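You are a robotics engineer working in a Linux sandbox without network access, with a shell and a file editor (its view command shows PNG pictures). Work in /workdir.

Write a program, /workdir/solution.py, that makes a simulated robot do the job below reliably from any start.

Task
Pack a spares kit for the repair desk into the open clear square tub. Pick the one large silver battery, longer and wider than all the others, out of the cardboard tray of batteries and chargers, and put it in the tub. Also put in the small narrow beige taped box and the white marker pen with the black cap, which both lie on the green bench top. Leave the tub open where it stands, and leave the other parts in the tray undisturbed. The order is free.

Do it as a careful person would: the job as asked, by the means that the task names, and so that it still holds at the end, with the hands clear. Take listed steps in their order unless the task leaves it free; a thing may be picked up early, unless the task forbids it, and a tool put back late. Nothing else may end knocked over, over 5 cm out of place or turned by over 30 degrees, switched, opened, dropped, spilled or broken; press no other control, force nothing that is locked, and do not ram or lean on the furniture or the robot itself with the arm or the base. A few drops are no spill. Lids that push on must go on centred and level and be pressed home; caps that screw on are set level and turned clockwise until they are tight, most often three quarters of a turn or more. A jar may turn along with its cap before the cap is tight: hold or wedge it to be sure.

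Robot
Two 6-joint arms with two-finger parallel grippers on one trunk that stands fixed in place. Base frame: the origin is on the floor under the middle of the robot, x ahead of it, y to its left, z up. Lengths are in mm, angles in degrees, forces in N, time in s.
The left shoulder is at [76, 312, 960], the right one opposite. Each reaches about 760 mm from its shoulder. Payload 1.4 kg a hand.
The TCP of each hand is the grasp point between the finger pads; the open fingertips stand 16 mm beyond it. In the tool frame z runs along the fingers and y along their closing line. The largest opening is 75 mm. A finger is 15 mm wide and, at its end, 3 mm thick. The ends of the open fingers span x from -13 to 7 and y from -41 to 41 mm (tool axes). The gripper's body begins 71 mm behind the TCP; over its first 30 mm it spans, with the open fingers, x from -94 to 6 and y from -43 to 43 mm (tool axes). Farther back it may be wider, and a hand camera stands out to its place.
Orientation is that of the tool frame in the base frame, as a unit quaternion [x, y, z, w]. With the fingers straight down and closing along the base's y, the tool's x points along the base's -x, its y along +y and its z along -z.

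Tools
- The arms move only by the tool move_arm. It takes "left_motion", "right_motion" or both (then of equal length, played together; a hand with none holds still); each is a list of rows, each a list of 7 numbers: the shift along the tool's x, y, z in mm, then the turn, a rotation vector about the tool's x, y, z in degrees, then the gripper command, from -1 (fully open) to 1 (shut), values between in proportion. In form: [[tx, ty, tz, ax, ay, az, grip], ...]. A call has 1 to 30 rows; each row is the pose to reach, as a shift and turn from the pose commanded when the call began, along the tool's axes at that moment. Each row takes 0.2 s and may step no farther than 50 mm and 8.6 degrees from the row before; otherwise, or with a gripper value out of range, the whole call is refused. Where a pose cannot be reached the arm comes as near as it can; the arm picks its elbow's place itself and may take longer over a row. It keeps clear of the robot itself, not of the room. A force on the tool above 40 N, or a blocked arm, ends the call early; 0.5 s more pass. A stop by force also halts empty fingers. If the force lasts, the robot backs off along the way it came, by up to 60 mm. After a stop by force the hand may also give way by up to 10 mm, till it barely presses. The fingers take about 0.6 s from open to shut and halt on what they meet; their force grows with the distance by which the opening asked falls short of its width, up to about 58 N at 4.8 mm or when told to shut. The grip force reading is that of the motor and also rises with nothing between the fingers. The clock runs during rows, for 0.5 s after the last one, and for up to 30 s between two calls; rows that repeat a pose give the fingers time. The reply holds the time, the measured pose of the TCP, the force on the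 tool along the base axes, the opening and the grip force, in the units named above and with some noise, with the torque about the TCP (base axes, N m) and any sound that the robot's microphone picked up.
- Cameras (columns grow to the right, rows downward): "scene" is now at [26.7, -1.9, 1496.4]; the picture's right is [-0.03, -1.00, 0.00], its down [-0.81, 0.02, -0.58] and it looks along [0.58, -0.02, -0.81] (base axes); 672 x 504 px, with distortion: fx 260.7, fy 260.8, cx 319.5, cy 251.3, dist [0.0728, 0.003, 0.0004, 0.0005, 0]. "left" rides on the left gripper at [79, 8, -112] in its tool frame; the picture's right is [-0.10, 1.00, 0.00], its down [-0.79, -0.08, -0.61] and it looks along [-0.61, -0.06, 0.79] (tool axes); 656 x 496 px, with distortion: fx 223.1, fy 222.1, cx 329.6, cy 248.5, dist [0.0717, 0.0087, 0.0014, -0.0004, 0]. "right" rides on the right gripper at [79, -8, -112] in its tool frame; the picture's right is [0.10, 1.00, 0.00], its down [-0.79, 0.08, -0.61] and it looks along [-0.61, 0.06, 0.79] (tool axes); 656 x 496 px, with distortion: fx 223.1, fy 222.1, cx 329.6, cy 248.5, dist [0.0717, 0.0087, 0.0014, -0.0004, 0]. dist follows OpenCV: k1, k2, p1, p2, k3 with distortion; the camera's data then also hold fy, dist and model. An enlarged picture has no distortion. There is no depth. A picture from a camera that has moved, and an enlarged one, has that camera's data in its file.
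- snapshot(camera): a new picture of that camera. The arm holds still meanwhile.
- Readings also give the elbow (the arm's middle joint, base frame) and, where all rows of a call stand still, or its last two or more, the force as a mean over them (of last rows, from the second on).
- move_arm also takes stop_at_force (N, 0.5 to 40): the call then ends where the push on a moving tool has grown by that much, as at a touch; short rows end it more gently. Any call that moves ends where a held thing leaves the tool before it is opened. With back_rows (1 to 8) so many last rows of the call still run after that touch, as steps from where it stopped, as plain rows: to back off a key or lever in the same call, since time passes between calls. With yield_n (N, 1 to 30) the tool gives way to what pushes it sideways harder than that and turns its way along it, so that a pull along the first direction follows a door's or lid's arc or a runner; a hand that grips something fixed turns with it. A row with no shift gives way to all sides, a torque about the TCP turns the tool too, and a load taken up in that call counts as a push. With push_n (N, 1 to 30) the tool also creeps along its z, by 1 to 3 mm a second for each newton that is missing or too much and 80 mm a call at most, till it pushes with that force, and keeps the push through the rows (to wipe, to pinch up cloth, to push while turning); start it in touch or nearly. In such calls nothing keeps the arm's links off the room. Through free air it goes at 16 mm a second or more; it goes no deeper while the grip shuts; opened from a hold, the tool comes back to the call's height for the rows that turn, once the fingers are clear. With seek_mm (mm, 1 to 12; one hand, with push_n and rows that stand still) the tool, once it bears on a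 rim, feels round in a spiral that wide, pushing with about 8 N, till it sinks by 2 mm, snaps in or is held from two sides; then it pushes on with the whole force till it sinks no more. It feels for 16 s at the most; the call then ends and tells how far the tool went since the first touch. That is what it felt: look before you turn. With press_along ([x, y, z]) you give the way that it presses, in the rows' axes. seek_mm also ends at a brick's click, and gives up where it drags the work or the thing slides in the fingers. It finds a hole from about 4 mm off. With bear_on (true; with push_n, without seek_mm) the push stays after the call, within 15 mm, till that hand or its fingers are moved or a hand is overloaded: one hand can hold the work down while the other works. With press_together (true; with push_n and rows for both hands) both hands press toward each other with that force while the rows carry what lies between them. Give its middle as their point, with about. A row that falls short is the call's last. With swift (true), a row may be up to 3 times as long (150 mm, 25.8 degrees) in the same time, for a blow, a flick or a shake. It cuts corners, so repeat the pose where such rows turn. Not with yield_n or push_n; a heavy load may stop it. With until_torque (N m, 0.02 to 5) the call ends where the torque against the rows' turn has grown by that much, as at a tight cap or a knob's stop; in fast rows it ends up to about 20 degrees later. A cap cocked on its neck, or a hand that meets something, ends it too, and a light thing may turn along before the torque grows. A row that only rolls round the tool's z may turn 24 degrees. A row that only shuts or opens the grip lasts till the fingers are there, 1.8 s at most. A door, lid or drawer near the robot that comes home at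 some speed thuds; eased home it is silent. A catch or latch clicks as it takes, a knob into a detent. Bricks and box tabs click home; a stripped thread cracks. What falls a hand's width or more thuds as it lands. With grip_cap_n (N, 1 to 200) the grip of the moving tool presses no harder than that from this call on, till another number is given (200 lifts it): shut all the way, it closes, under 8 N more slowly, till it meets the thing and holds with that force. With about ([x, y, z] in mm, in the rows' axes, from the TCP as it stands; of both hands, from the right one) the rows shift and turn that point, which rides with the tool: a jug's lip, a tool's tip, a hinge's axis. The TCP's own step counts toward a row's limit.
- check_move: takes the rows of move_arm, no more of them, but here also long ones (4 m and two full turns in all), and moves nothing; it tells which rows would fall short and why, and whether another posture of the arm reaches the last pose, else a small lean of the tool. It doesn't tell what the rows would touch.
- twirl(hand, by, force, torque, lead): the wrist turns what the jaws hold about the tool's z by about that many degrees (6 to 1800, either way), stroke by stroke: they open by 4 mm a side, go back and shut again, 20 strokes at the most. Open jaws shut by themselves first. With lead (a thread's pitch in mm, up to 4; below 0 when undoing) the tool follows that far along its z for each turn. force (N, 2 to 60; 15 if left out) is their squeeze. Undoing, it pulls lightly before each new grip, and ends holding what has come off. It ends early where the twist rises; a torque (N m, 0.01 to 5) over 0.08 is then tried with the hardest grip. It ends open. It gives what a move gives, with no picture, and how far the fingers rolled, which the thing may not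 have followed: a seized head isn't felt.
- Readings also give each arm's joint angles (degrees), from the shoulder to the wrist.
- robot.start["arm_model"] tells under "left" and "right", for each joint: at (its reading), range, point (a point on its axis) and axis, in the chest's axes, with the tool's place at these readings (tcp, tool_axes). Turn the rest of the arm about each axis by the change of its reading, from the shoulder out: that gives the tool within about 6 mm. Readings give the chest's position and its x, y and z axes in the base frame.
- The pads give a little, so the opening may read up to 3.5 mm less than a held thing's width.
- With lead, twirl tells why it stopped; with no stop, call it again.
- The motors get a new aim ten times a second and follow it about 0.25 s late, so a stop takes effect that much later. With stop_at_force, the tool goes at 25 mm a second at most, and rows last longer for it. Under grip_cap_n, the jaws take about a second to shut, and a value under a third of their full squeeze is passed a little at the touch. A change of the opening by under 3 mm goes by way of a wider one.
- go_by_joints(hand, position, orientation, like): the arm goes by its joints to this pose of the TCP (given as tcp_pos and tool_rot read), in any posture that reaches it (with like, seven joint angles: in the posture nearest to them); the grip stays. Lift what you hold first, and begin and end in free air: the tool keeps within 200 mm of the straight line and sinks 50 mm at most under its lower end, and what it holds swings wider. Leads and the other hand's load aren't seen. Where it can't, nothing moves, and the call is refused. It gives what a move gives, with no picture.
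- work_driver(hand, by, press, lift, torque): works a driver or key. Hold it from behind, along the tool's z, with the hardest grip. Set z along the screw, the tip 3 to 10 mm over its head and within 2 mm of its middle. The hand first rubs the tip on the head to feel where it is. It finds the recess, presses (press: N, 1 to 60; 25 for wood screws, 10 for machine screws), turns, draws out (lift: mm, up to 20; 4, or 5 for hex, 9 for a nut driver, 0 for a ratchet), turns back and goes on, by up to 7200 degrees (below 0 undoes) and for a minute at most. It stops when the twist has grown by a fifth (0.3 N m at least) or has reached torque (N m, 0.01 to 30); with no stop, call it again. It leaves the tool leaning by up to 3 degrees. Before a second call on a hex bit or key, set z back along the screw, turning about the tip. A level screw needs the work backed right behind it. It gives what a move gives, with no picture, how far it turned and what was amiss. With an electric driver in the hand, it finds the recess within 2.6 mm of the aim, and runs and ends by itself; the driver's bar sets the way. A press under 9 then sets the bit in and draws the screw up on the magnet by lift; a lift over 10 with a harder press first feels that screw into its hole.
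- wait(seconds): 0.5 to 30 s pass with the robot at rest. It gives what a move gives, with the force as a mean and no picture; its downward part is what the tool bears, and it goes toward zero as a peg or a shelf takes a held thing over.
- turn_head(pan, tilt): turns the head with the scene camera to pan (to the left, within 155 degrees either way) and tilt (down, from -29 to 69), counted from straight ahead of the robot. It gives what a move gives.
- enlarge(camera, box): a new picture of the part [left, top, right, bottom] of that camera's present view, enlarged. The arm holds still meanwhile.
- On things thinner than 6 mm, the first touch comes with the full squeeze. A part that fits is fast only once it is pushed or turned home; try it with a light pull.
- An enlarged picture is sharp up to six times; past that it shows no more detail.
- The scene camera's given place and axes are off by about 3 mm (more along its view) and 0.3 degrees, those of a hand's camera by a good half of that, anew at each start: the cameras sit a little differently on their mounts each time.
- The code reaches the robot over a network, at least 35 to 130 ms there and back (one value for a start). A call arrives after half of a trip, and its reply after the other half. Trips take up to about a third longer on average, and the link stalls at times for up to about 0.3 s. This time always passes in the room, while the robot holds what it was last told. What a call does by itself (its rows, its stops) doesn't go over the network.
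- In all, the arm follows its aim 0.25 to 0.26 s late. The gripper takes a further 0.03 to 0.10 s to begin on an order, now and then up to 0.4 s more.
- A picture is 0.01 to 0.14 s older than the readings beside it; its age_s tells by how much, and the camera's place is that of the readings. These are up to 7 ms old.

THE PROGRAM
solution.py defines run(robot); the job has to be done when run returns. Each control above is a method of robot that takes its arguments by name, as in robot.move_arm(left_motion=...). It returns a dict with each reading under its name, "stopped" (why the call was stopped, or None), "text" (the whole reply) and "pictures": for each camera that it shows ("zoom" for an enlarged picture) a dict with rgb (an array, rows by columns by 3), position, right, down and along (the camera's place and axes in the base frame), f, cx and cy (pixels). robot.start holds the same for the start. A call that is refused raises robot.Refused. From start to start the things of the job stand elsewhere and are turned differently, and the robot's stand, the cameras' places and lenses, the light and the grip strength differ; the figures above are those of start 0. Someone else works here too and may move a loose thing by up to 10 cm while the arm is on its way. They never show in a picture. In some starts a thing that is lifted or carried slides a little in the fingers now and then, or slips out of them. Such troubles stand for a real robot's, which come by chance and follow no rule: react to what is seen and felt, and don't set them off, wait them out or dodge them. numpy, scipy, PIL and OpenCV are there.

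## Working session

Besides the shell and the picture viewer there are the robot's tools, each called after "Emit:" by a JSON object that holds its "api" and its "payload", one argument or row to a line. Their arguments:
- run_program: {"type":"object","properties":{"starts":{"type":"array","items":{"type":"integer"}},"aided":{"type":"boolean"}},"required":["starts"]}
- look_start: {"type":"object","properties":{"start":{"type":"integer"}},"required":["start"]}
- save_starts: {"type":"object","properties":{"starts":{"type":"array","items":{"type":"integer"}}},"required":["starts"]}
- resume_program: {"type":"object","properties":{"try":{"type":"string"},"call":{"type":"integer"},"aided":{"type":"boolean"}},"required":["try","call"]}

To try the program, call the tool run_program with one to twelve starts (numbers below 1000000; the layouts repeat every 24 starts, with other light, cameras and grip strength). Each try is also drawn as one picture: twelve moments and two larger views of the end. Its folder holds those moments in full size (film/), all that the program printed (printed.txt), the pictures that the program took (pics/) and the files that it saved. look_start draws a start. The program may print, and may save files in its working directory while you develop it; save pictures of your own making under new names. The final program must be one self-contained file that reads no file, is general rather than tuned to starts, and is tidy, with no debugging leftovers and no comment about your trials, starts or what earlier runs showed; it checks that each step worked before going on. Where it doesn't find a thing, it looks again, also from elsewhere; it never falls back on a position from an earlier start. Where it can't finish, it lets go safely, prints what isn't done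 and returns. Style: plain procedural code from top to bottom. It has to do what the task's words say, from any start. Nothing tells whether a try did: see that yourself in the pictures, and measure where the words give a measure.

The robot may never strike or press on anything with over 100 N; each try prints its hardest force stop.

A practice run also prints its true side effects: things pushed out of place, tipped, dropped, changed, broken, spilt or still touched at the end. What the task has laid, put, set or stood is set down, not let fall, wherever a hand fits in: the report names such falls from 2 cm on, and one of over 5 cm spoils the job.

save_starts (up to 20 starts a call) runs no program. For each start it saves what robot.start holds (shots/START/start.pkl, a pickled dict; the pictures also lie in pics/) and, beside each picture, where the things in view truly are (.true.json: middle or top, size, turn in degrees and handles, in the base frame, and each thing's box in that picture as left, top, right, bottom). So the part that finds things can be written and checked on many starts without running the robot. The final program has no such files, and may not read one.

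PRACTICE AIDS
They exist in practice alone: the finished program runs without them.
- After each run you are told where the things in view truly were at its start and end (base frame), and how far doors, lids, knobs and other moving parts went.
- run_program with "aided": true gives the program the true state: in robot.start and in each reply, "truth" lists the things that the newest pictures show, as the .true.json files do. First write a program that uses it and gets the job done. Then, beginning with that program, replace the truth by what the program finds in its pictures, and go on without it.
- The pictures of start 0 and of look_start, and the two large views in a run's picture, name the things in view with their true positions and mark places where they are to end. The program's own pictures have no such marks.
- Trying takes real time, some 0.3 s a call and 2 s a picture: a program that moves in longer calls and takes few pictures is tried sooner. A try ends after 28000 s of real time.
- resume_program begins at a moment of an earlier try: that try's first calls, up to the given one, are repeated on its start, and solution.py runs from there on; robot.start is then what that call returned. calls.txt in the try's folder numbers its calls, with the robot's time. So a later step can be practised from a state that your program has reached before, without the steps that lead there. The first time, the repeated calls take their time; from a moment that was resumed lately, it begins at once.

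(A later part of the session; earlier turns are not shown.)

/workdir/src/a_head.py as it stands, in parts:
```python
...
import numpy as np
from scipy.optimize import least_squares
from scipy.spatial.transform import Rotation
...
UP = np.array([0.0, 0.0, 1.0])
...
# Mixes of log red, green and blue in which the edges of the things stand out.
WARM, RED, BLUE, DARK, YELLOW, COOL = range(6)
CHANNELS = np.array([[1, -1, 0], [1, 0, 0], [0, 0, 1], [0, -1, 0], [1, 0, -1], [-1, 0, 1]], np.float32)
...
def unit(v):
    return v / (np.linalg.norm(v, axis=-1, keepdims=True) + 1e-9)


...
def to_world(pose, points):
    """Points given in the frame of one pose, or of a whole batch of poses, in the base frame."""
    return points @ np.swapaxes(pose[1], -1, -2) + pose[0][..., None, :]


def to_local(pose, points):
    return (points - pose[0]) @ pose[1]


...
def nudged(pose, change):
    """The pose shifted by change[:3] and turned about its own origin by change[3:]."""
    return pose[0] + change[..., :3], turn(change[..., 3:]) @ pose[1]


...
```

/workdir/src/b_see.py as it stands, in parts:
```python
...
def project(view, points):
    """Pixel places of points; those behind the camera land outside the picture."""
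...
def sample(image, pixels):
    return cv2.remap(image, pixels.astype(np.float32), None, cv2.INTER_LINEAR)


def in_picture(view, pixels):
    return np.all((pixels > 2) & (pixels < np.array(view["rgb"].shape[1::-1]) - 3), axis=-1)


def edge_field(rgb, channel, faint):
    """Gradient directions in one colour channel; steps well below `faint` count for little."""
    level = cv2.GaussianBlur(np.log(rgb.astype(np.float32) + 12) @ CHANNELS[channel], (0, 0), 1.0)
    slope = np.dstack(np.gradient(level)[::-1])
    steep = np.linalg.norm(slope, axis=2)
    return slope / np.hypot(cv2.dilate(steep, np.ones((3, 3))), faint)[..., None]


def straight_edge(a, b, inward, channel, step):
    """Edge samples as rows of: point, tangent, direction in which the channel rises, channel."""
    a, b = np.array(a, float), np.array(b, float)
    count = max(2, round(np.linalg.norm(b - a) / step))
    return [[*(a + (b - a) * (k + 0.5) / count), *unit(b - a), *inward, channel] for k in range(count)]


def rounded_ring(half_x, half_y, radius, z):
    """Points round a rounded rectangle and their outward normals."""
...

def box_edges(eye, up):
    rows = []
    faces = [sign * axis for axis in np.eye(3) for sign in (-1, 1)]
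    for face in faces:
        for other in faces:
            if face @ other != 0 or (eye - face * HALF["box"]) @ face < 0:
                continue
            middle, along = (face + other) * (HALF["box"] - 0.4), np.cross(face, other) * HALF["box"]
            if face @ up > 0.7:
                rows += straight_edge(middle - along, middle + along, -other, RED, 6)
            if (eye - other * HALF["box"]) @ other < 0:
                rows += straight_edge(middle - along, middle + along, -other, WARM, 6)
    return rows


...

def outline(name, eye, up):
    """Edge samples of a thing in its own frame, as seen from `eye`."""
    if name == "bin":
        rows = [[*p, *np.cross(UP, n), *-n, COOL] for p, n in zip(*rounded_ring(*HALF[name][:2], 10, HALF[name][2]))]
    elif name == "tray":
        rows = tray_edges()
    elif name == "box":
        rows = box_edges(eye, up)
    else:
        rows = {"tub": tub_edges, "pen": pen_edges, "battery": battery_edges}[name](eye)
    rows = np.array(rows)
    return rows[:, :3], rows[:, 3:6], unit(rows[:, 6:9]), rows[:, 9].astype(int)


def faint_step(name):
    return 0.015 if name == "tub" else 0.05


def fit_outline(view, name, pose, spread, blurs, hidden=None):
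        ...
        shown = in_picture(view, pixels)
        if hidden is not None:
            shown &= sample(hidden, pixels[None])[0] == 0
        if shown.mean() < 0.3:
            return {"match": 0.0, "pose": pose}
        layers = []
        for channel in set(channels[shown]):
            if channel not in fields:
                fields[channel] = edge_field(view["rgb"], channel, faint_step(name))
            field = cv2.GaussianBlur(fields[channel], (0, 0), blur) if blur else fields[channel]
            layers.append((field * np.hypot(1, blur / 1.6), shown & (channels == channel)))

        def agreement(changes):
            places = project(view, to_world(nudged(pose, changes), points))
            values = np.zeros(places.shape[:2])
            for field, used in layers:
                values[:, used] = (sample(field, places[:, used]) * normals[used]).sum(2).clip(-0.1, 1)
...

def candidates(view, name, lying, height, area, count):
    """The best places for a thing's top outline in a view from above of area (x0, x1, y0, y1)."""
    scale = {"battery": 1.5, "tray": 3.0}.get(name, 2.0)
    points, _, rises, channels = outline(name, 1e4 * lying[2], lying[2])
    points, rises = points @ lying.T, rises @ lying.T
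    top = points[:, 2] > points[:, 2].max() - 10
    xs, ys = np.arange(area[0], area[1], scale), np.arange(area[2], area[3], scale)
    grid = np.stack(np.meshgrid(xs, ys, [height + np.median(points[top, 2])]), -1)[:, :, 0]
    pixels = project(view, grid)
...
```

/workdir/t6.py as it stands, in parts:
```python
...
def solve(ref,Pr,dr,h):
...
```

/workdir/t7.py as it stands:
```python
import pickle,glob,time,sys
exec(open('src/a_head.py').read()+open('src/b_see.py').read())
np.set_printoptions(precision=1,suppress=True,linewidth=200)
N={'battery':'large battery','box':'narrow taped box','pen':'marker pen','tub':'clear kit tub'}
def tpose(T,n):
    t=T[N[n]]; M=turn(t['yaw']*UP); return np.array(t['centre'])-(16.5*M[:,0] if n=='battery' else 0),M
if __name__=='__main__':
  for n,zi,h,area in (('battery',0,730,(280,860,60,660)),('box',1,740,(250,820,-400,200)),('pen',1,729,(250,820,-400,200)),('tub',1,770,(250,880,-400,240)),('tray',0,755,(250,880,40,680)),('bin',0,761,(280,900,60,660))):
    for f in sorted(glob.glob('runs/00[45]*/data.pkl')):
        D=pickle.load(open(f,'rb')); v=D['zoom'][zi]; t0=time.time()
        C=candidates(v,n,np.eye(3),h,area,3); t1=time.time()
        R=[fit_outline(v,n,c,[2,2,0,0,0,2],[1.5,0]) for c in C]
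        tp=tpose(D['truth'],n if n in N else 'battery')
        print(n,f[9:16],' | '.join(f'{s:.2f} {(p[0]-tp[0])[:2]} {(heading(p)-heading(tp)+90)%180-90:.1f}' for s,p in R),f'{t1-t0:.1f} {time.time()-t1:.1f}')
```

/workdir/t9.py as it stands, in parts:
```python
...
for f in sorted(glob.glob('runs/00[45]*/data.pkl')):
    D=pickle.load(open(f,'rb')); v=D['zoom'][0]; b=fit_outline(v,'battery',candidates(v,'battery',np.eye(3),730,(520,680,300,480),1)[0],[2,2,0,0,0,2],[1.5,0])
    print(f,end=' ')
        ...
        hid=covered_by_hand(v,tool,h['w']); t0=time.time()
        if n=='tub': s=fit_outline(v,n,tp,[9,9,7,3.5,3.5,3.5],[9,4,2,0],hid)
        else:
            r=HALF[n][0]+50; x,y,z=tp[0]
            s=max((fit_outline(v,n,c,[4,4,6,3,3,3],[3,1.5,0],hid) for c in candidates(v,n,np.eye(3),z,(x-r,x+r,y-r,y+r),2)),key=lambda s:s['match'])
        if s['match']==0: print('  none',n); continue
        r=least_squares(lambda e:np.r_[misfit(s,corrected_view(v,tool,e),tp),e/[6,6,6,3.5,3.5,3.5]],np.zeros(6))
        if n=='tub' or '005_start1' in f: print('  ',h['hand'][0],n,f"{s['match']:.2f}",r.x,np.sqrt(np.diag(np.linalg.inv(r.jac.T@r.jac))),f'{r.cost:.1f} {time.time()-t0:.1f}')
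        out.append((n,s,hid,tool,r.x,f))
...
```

View /workdir/v/a.png

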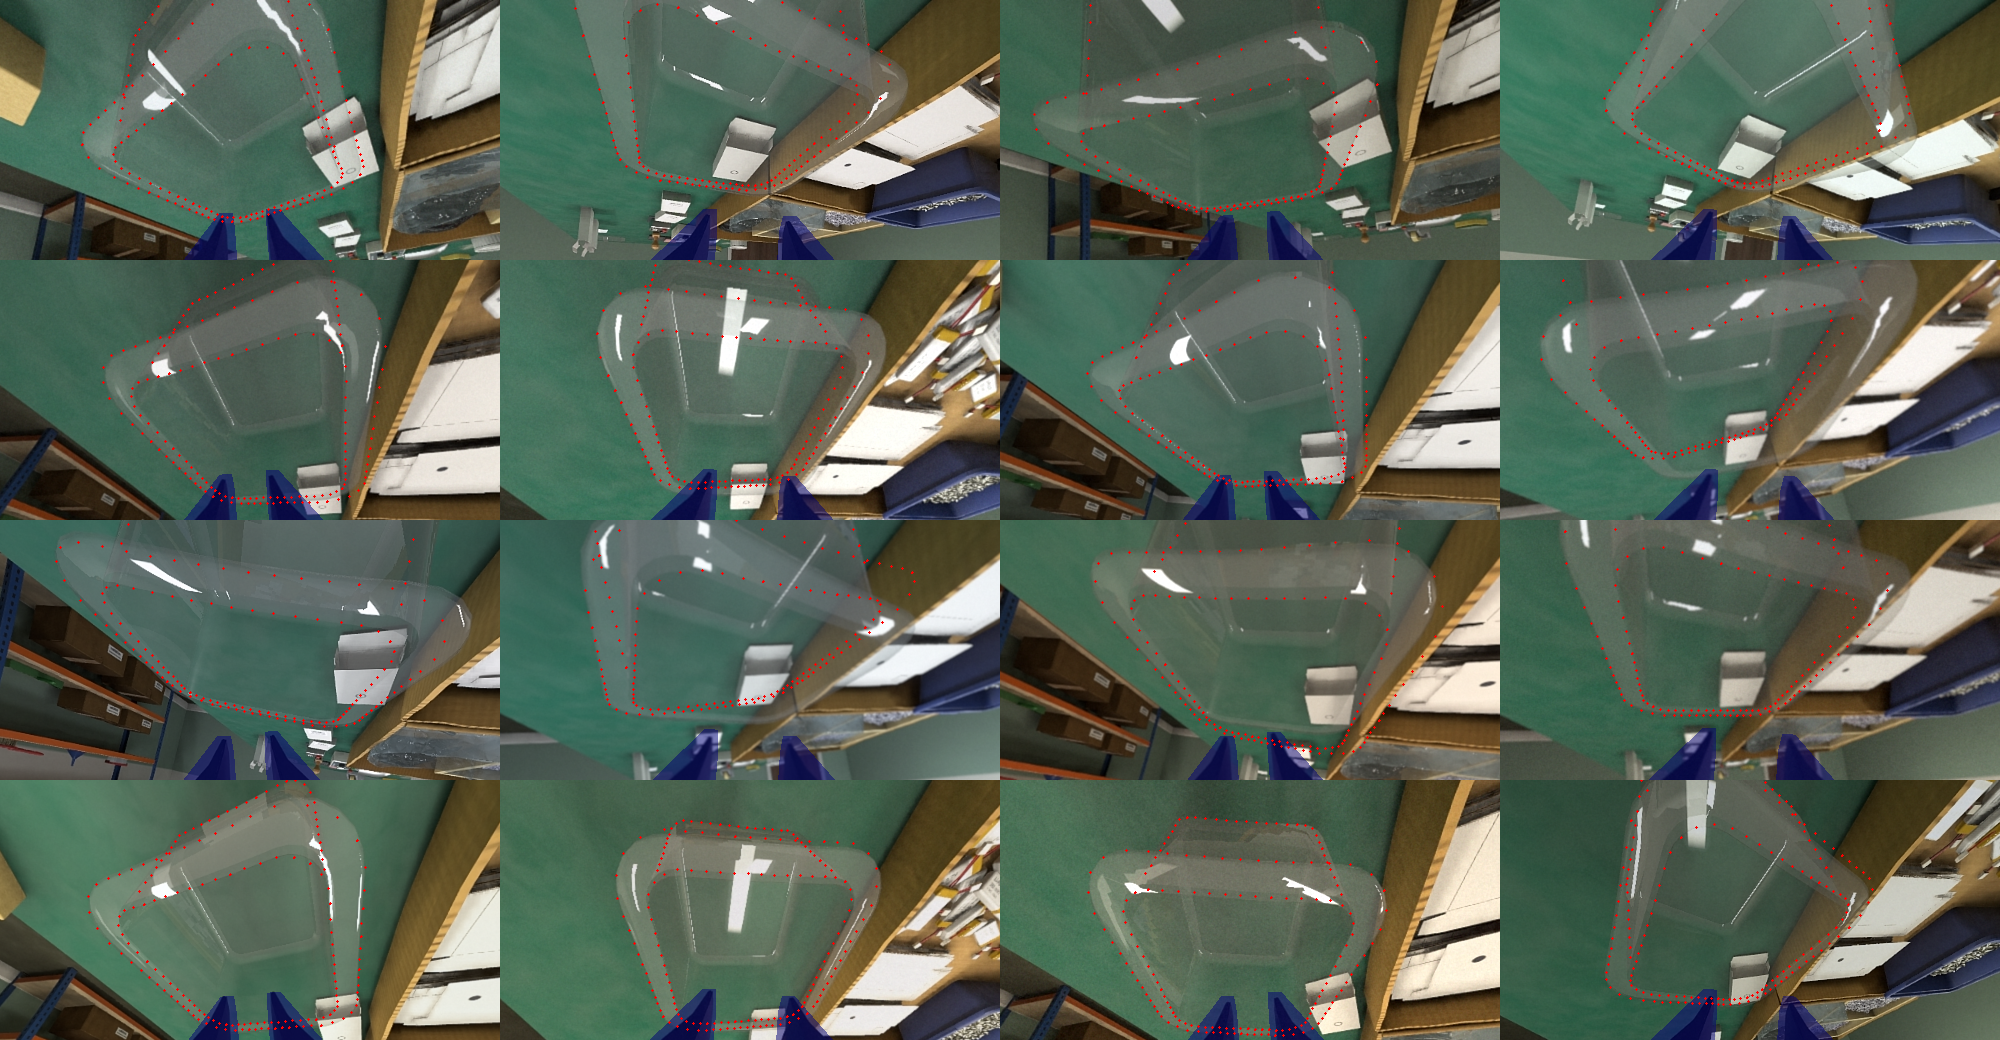

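```bash
cd /workdir; python3 - <<'E'
s=open('src/b_see.py').read()
a=s.index('def edge_field'); b=s.index('def straight_edge')
s=s[:a]+'''def gradient(level):
    return np.dstack(np.gradient(level)[::-1])


def edge_field(rgb, channel):
    """Gradient directions in one channel, of length near 1 on a clear edge and near 0 elsewhere."""
    logs = cv2.GaussianBlur(np.log(rgb.astype(np.float32) + 12), (0, 0), 1.0)
    if channel == PALE:
        # Clear plastic pales what lies behind it, but changes neither its hue nor, by much, its brightness.
        tint = logs - logs.mean(2, keepdims=True)
        strength = np.linalg.norm(tint, axis=2) + 0.12
        hue_step = np.linalg.norm(np.dstack([gradient(tint[..., k] / strength) for k in range(3)]), axis=2)
        foreign = np.maximum(hue_step / 0.10, np.linalg.norm(gradient(logs.max(2)), axis=2) / 0.11)
        weight = 1 / (1 + cv2.dilate(foreign, np.ones((5, 5))) ** 6)
        slope, faint = gradient(-np.log(strength)), 0.025
    else:
        slope, faint, weight = gradient(logs @ CHANNELS[channel]), 0.05, 1
    steep = cv2.dilate(np.linalg.norm(slope, axis=2), np.ones((3, 3)))
    return slope * (weight / np.hypot(steep, faint))[..., None]


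'''+s[b:]
a=s.index('TUBP'); b=s.index('def box_edges')
s=s[:a]+s[a:b].replace('WARM','PALE')+s[b:]
a=s.index('def faint_step'); b=s.index('def candidates')
s=s[:a]+'''def edge_profiles(view, pixels, normals, channels, offsets):
    """How much the picture looks like the wanted edge at offsets along each sample's normal."""
    fields = view.setdefault("fields", {})
    profiles = np.zeros((len(pixels), len(offsets)))
    for channel in set(channels):
        if channel not in fields:
            fields[channel] = edge_field(view["rgb"], channel)
        used = channels == channel
        across = normals[used, None]
        for slide in (-2, 0, 2):
            places = pixels[used, None] + offsets[:, None] * across + slide * across[..., ::-1] * [1, -1]
            profiles[used] += (sample(fields[channel], places) * across).sum(2) / 3
    return profiles.clip(0, 1)


def fit_outline(view, name, pose, spread, reaches, hidden=None):
    """Moves a thing, from many starts within `spread`, until its outline lies on the picture's edges.

    Each pass looks `reach` pixels far. Returns a sighting: how well it matches (0 to 1), the pose,
    and the edge samples that were met.
    """
    random = np.random.default_rng(0)
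    spread = np.array(spread, float) + 1e-3
    change = np.zeros(6)
    for reach in reaches:
        now = nudged(pose, change)
        points, tangents, rises, channels = outline(name, to_local(now, view["position"]), now[1][2])
        pixels, along, toward = (project(view, to_world(now, points + d)) for d in (0, tangents, rises))
        normals = unit((along - pixels)[:, ::-1] * [1, -1])
        normals *= np.sign((normals * (toward - pixels)).sum(1))[:, None]
        shown = in_picture(view, pixels)
        if hidden is not None:
            shown &= sample(hidden, pixels[None])[0] == 0
        if shown.mean() < 0.3:
            return {"match": 0.0, "pose": pose}
        points, pixels, normals = points[shown], pixels[shown], normals[shown]
        offsets = np.arange(-reach, reach + 0.1, 0.5)
        profiles = edge_profiles(view, pixels, normals, channels[shown], offsets)
        peaks = (profiles > 0.2) & (profiles >= ndimage.maximum_filter1d(profiles, 7, axis=1))
        nearest = ndimage.distance_transform_edt(~peaks, (1e4, 1), False, True)[1]
        rows = np.arange(len(points))

        def shifts(changes):
            return ((project(view, to_world(nudged(pose, changes), points)) - pixels) * normals).sum(-1)

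        def columns(shift):
            return np.clip(np.round(2 * (shift + reach)), 0, len(offsets) - 1).astype(int)

        slopes = 10 * shifts(change + 0.1 * np.eye(6)).T
        products = (slopes[:, :, None] * slopes[:, None]).reshape(-1, 36)
        tries = change + spread * reach / reaches[0] * random.standard_normal((6 * reach, 6))
        tries[0] = change
        for width in np.geomspace(max(1.0, reach / 5), 1.0, 9):
            shift = shifts(tries)
            peak = nearest[rows, columns(shift)]
            gap = offsets[peak] - shift
            weights = peaks[rows, peak] * profiles[rows, peak] ** 2 / (width + gap ** 2 / width) ** 2
            normal = (weights @ products).reshape(-1, 6, 6) + np.diag(3 / spread ** 2)
            tries += np.linalg.solve(normal, ((weights * gap) @ slopes - 3 * tries / spread ** 2)[..., None])[..., 0]
        values = profiles[rows, columns(shifts(tries))]
        best = np.argmax(values.mean(1) - 0.002 * np.square(tries / spread).sum(1))
        change = tries[best]
    now, met = nudged(pose, change), values[best] > 0.2
    return {"match": values[best].mean(), "pose": now, "view": view, "points": points[met],
            "pixels": project(view, to_world(now, points[met])), "normals": normals[met]}


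'''+s[b:]
s=s.replace(', channel, faint_step(name))',', channel)')
s=s.replace('''def outline(name''','''BINP = [81, 101, 10, 38, 66, 80, 10, -38]
def bin_edges(eye):
    rows = []
    for point, normal in zip(*rounded_ring(*BINP[:4])):
        facing = unit(eye - point) @ normal > 0.3
        rows.append([*point, *np.cross(UP, normal), *-normal, BLUE if facing else COOL])
    for point, normal in zip(*rounded_ring(*BINP[4:])):
        if unit(eye - point) @ normal > 0.3:
            rows.append([*point, *np.cross(UP, normal), *-normal, COOL])
    return rows


def outline(name''')
a=s.index('    if name == "bin":\n        rows'); b=s.index('if name == "tray":\n        rows')
s=s[:a]+'    '+s[b:]
s=s.replace('{"tub": tub_edges,','{"tub": tub_edges, "bin": bin_edges,')
open('src/b_see.py','w').write(s)
s=open('src/a_head.py').read()
s=s.replace('YELLOW, COOL = range(6)','YELLOW, COOL, PALE = range(7)').replace('from scipy.optimize','from scipy import ndimage\nfrom scipy.optimize')
open('src/a_head.py','w').write(s)
s=open('t9.py').read()
s=s.replace('[1.5,0])','[6,3])').replace('[9,4,2,0]','[50,25,10,4]').replace('[3,1.5,0]','[12,5,3]')
s=s.replace("s=fit_outline(v,n,candidates(v,n,np.eye(3),h,(250,900,40,680),1)[0],[3,3,0,0,0,1],[6,3])","s=max((fit_outline(v,n,c,[6,6,0,0,0,1],[10,3]) for c in candidates(v,n,np.eye(3),h,(250,900,40,680),6)),key=lambda s:s['match'])")
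s=s.replace("if n=='tub' or '005_start1' in f","if n=='tub'")
open('t9.py','w').write(s)
E
python3 t9.py
```

```text
runs/004_start1/data.pkl tray 0.63 [-26.6 -49.3  25. ] -0.1 bin 0.49 [126.   53.5  32. ] -3.0 
   l tub 0.53 [-2.7  1.8 -1.8 -1.1 -0.8  2. ] [0.2 0.3 0.3 0.2 0.1 0.2] 0.4 0.2
   r tub 0.54 [-8.1  6.   0.5  1.1  0.9 -3.8] [0.2 0.4 0.3 0.2 0.2 0.2] 2.1 0.2
runs/004_start2/data.pkl tray 0.68 [-26.9 -50.   25. ] 0.3 bin 0.6 [126.5  54.9  32. ] -2.1 
   l tub 0.41 [ -0.4  10.  -10.2   0.1   1.6   0.5] [0.3 0.3 0.2 0.2 0.1 0.3] 3.0 0.1
   r tub 0.52 [ 1.8 -3.1  1.8 -1.   1.6  1.6] [0.2 0.3 0.4 0.2 0.2 0.2] 0.5 0.2
runs/005_start11/data.pkl tray 0.59 [ -64.2 -130.6   25. ] 2.4 bin 0.46 [126.4  54.1  32. ] -2.6 
   l tub 0.54 [-2.1 -3.3  0.6  0.7 -3.6  2.6] [0.2 0.4 0.3 0.3 0.1 0.2] 1.0 0.2
   r tub 0.49 [ 1.7  0.8  2.2 -0.9 -0.9 -0.1] [0.2 0.5 0.3 0.3 0.1 0.2] 0.2 0.2
runs/005_start14/data.pkl tray 0.55 [-66.9 -49.6  25. ] -0.0 bin 0.61 [128.1  54.2  32. ] -1.4 
   l tub 0.52 [-3.9 -0.2  0.4 -2.  -1.4  2.9] [0.2 0.2 0.3 0.2 0.1 0.2] 0.8 0.2
   r tub 0.44 [ 3.  -3.8 -6.1  1.7  2.1 -0.5] [0.2 0.3 0.2 0.2 0.1 0.3] 1.2 0.2
runs/005_start17/data.pkl tray 0.63 [-23.  -46.6  25. ] -0.1 bin 0.49 [125.8  53.6  32. ] -2.9 
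   l tub 0.50 [ 2.3  0.7 -2.  -0.7  1.4  1. ] [0.2 0.4 0.2 0.2 0.1 0.3] 0.3 0.2
   r tub 0.47 [-4.1 -2.6 -4.4 -0.9  2.   1.4] [0.3 0.2 0.4 0.1 0.2 0.2] 0.9 0.2
runs/005_start3/data.pkl tray 0.67 [-27.4 -50.   25. ] -0.1 bin 0.63 [129.1  52.4  32. ] -1.1 
   l tub 0.45 [-4.4 -0.7  5.9 -2.  -1.8  3.3] [0.2 0.4 0.2 0.2 0.1 0.2] 1.5 0.2
   r tub 0.40 [-6.6  3.8  5.5 -2.2 -1.5  0.7] [0.3 0.3 0.4 0.2 0.2 0.2] 1.5 0.2
runs/005_start4/data.pkl tray 0.78 [-28.2 -50.7  25. ] 0.0 bin 0.56 [127.2  54.2  32. ] -2.3 
   l tub 0.43 [ 2.4  4.2 -2.5  2.6 -1.6  0.1] [0.2 0.4 0.4 0.3 0.2 0.2] 0.8 0.2
   r tub 0.41 [-0.9 -0.5  0.2 -0.2  0.4 -2.6] [0.3 0.6 0.3 0.4 0.1 0.2] 0.3 0.2
runs/005_start6/data.pkl tray 0.6 [-26.6 -49.3  25. ] 0.1 bin 0.5 [126.4  54.2  32. ] -2.1 
   l tub 0.14 [ 6.9  0.3  2.2  0.3  0.8 -0.3] [0.3 0.4 0.2 0.2 0.2 0.2] 0.8 0.2
   r tub 0.41 [-7.3  0.3  2.4  3.7 -2.2 -0.3] [0.2 0.2 0.3 0.2 0.1 0.2] 1.6 0.2
```

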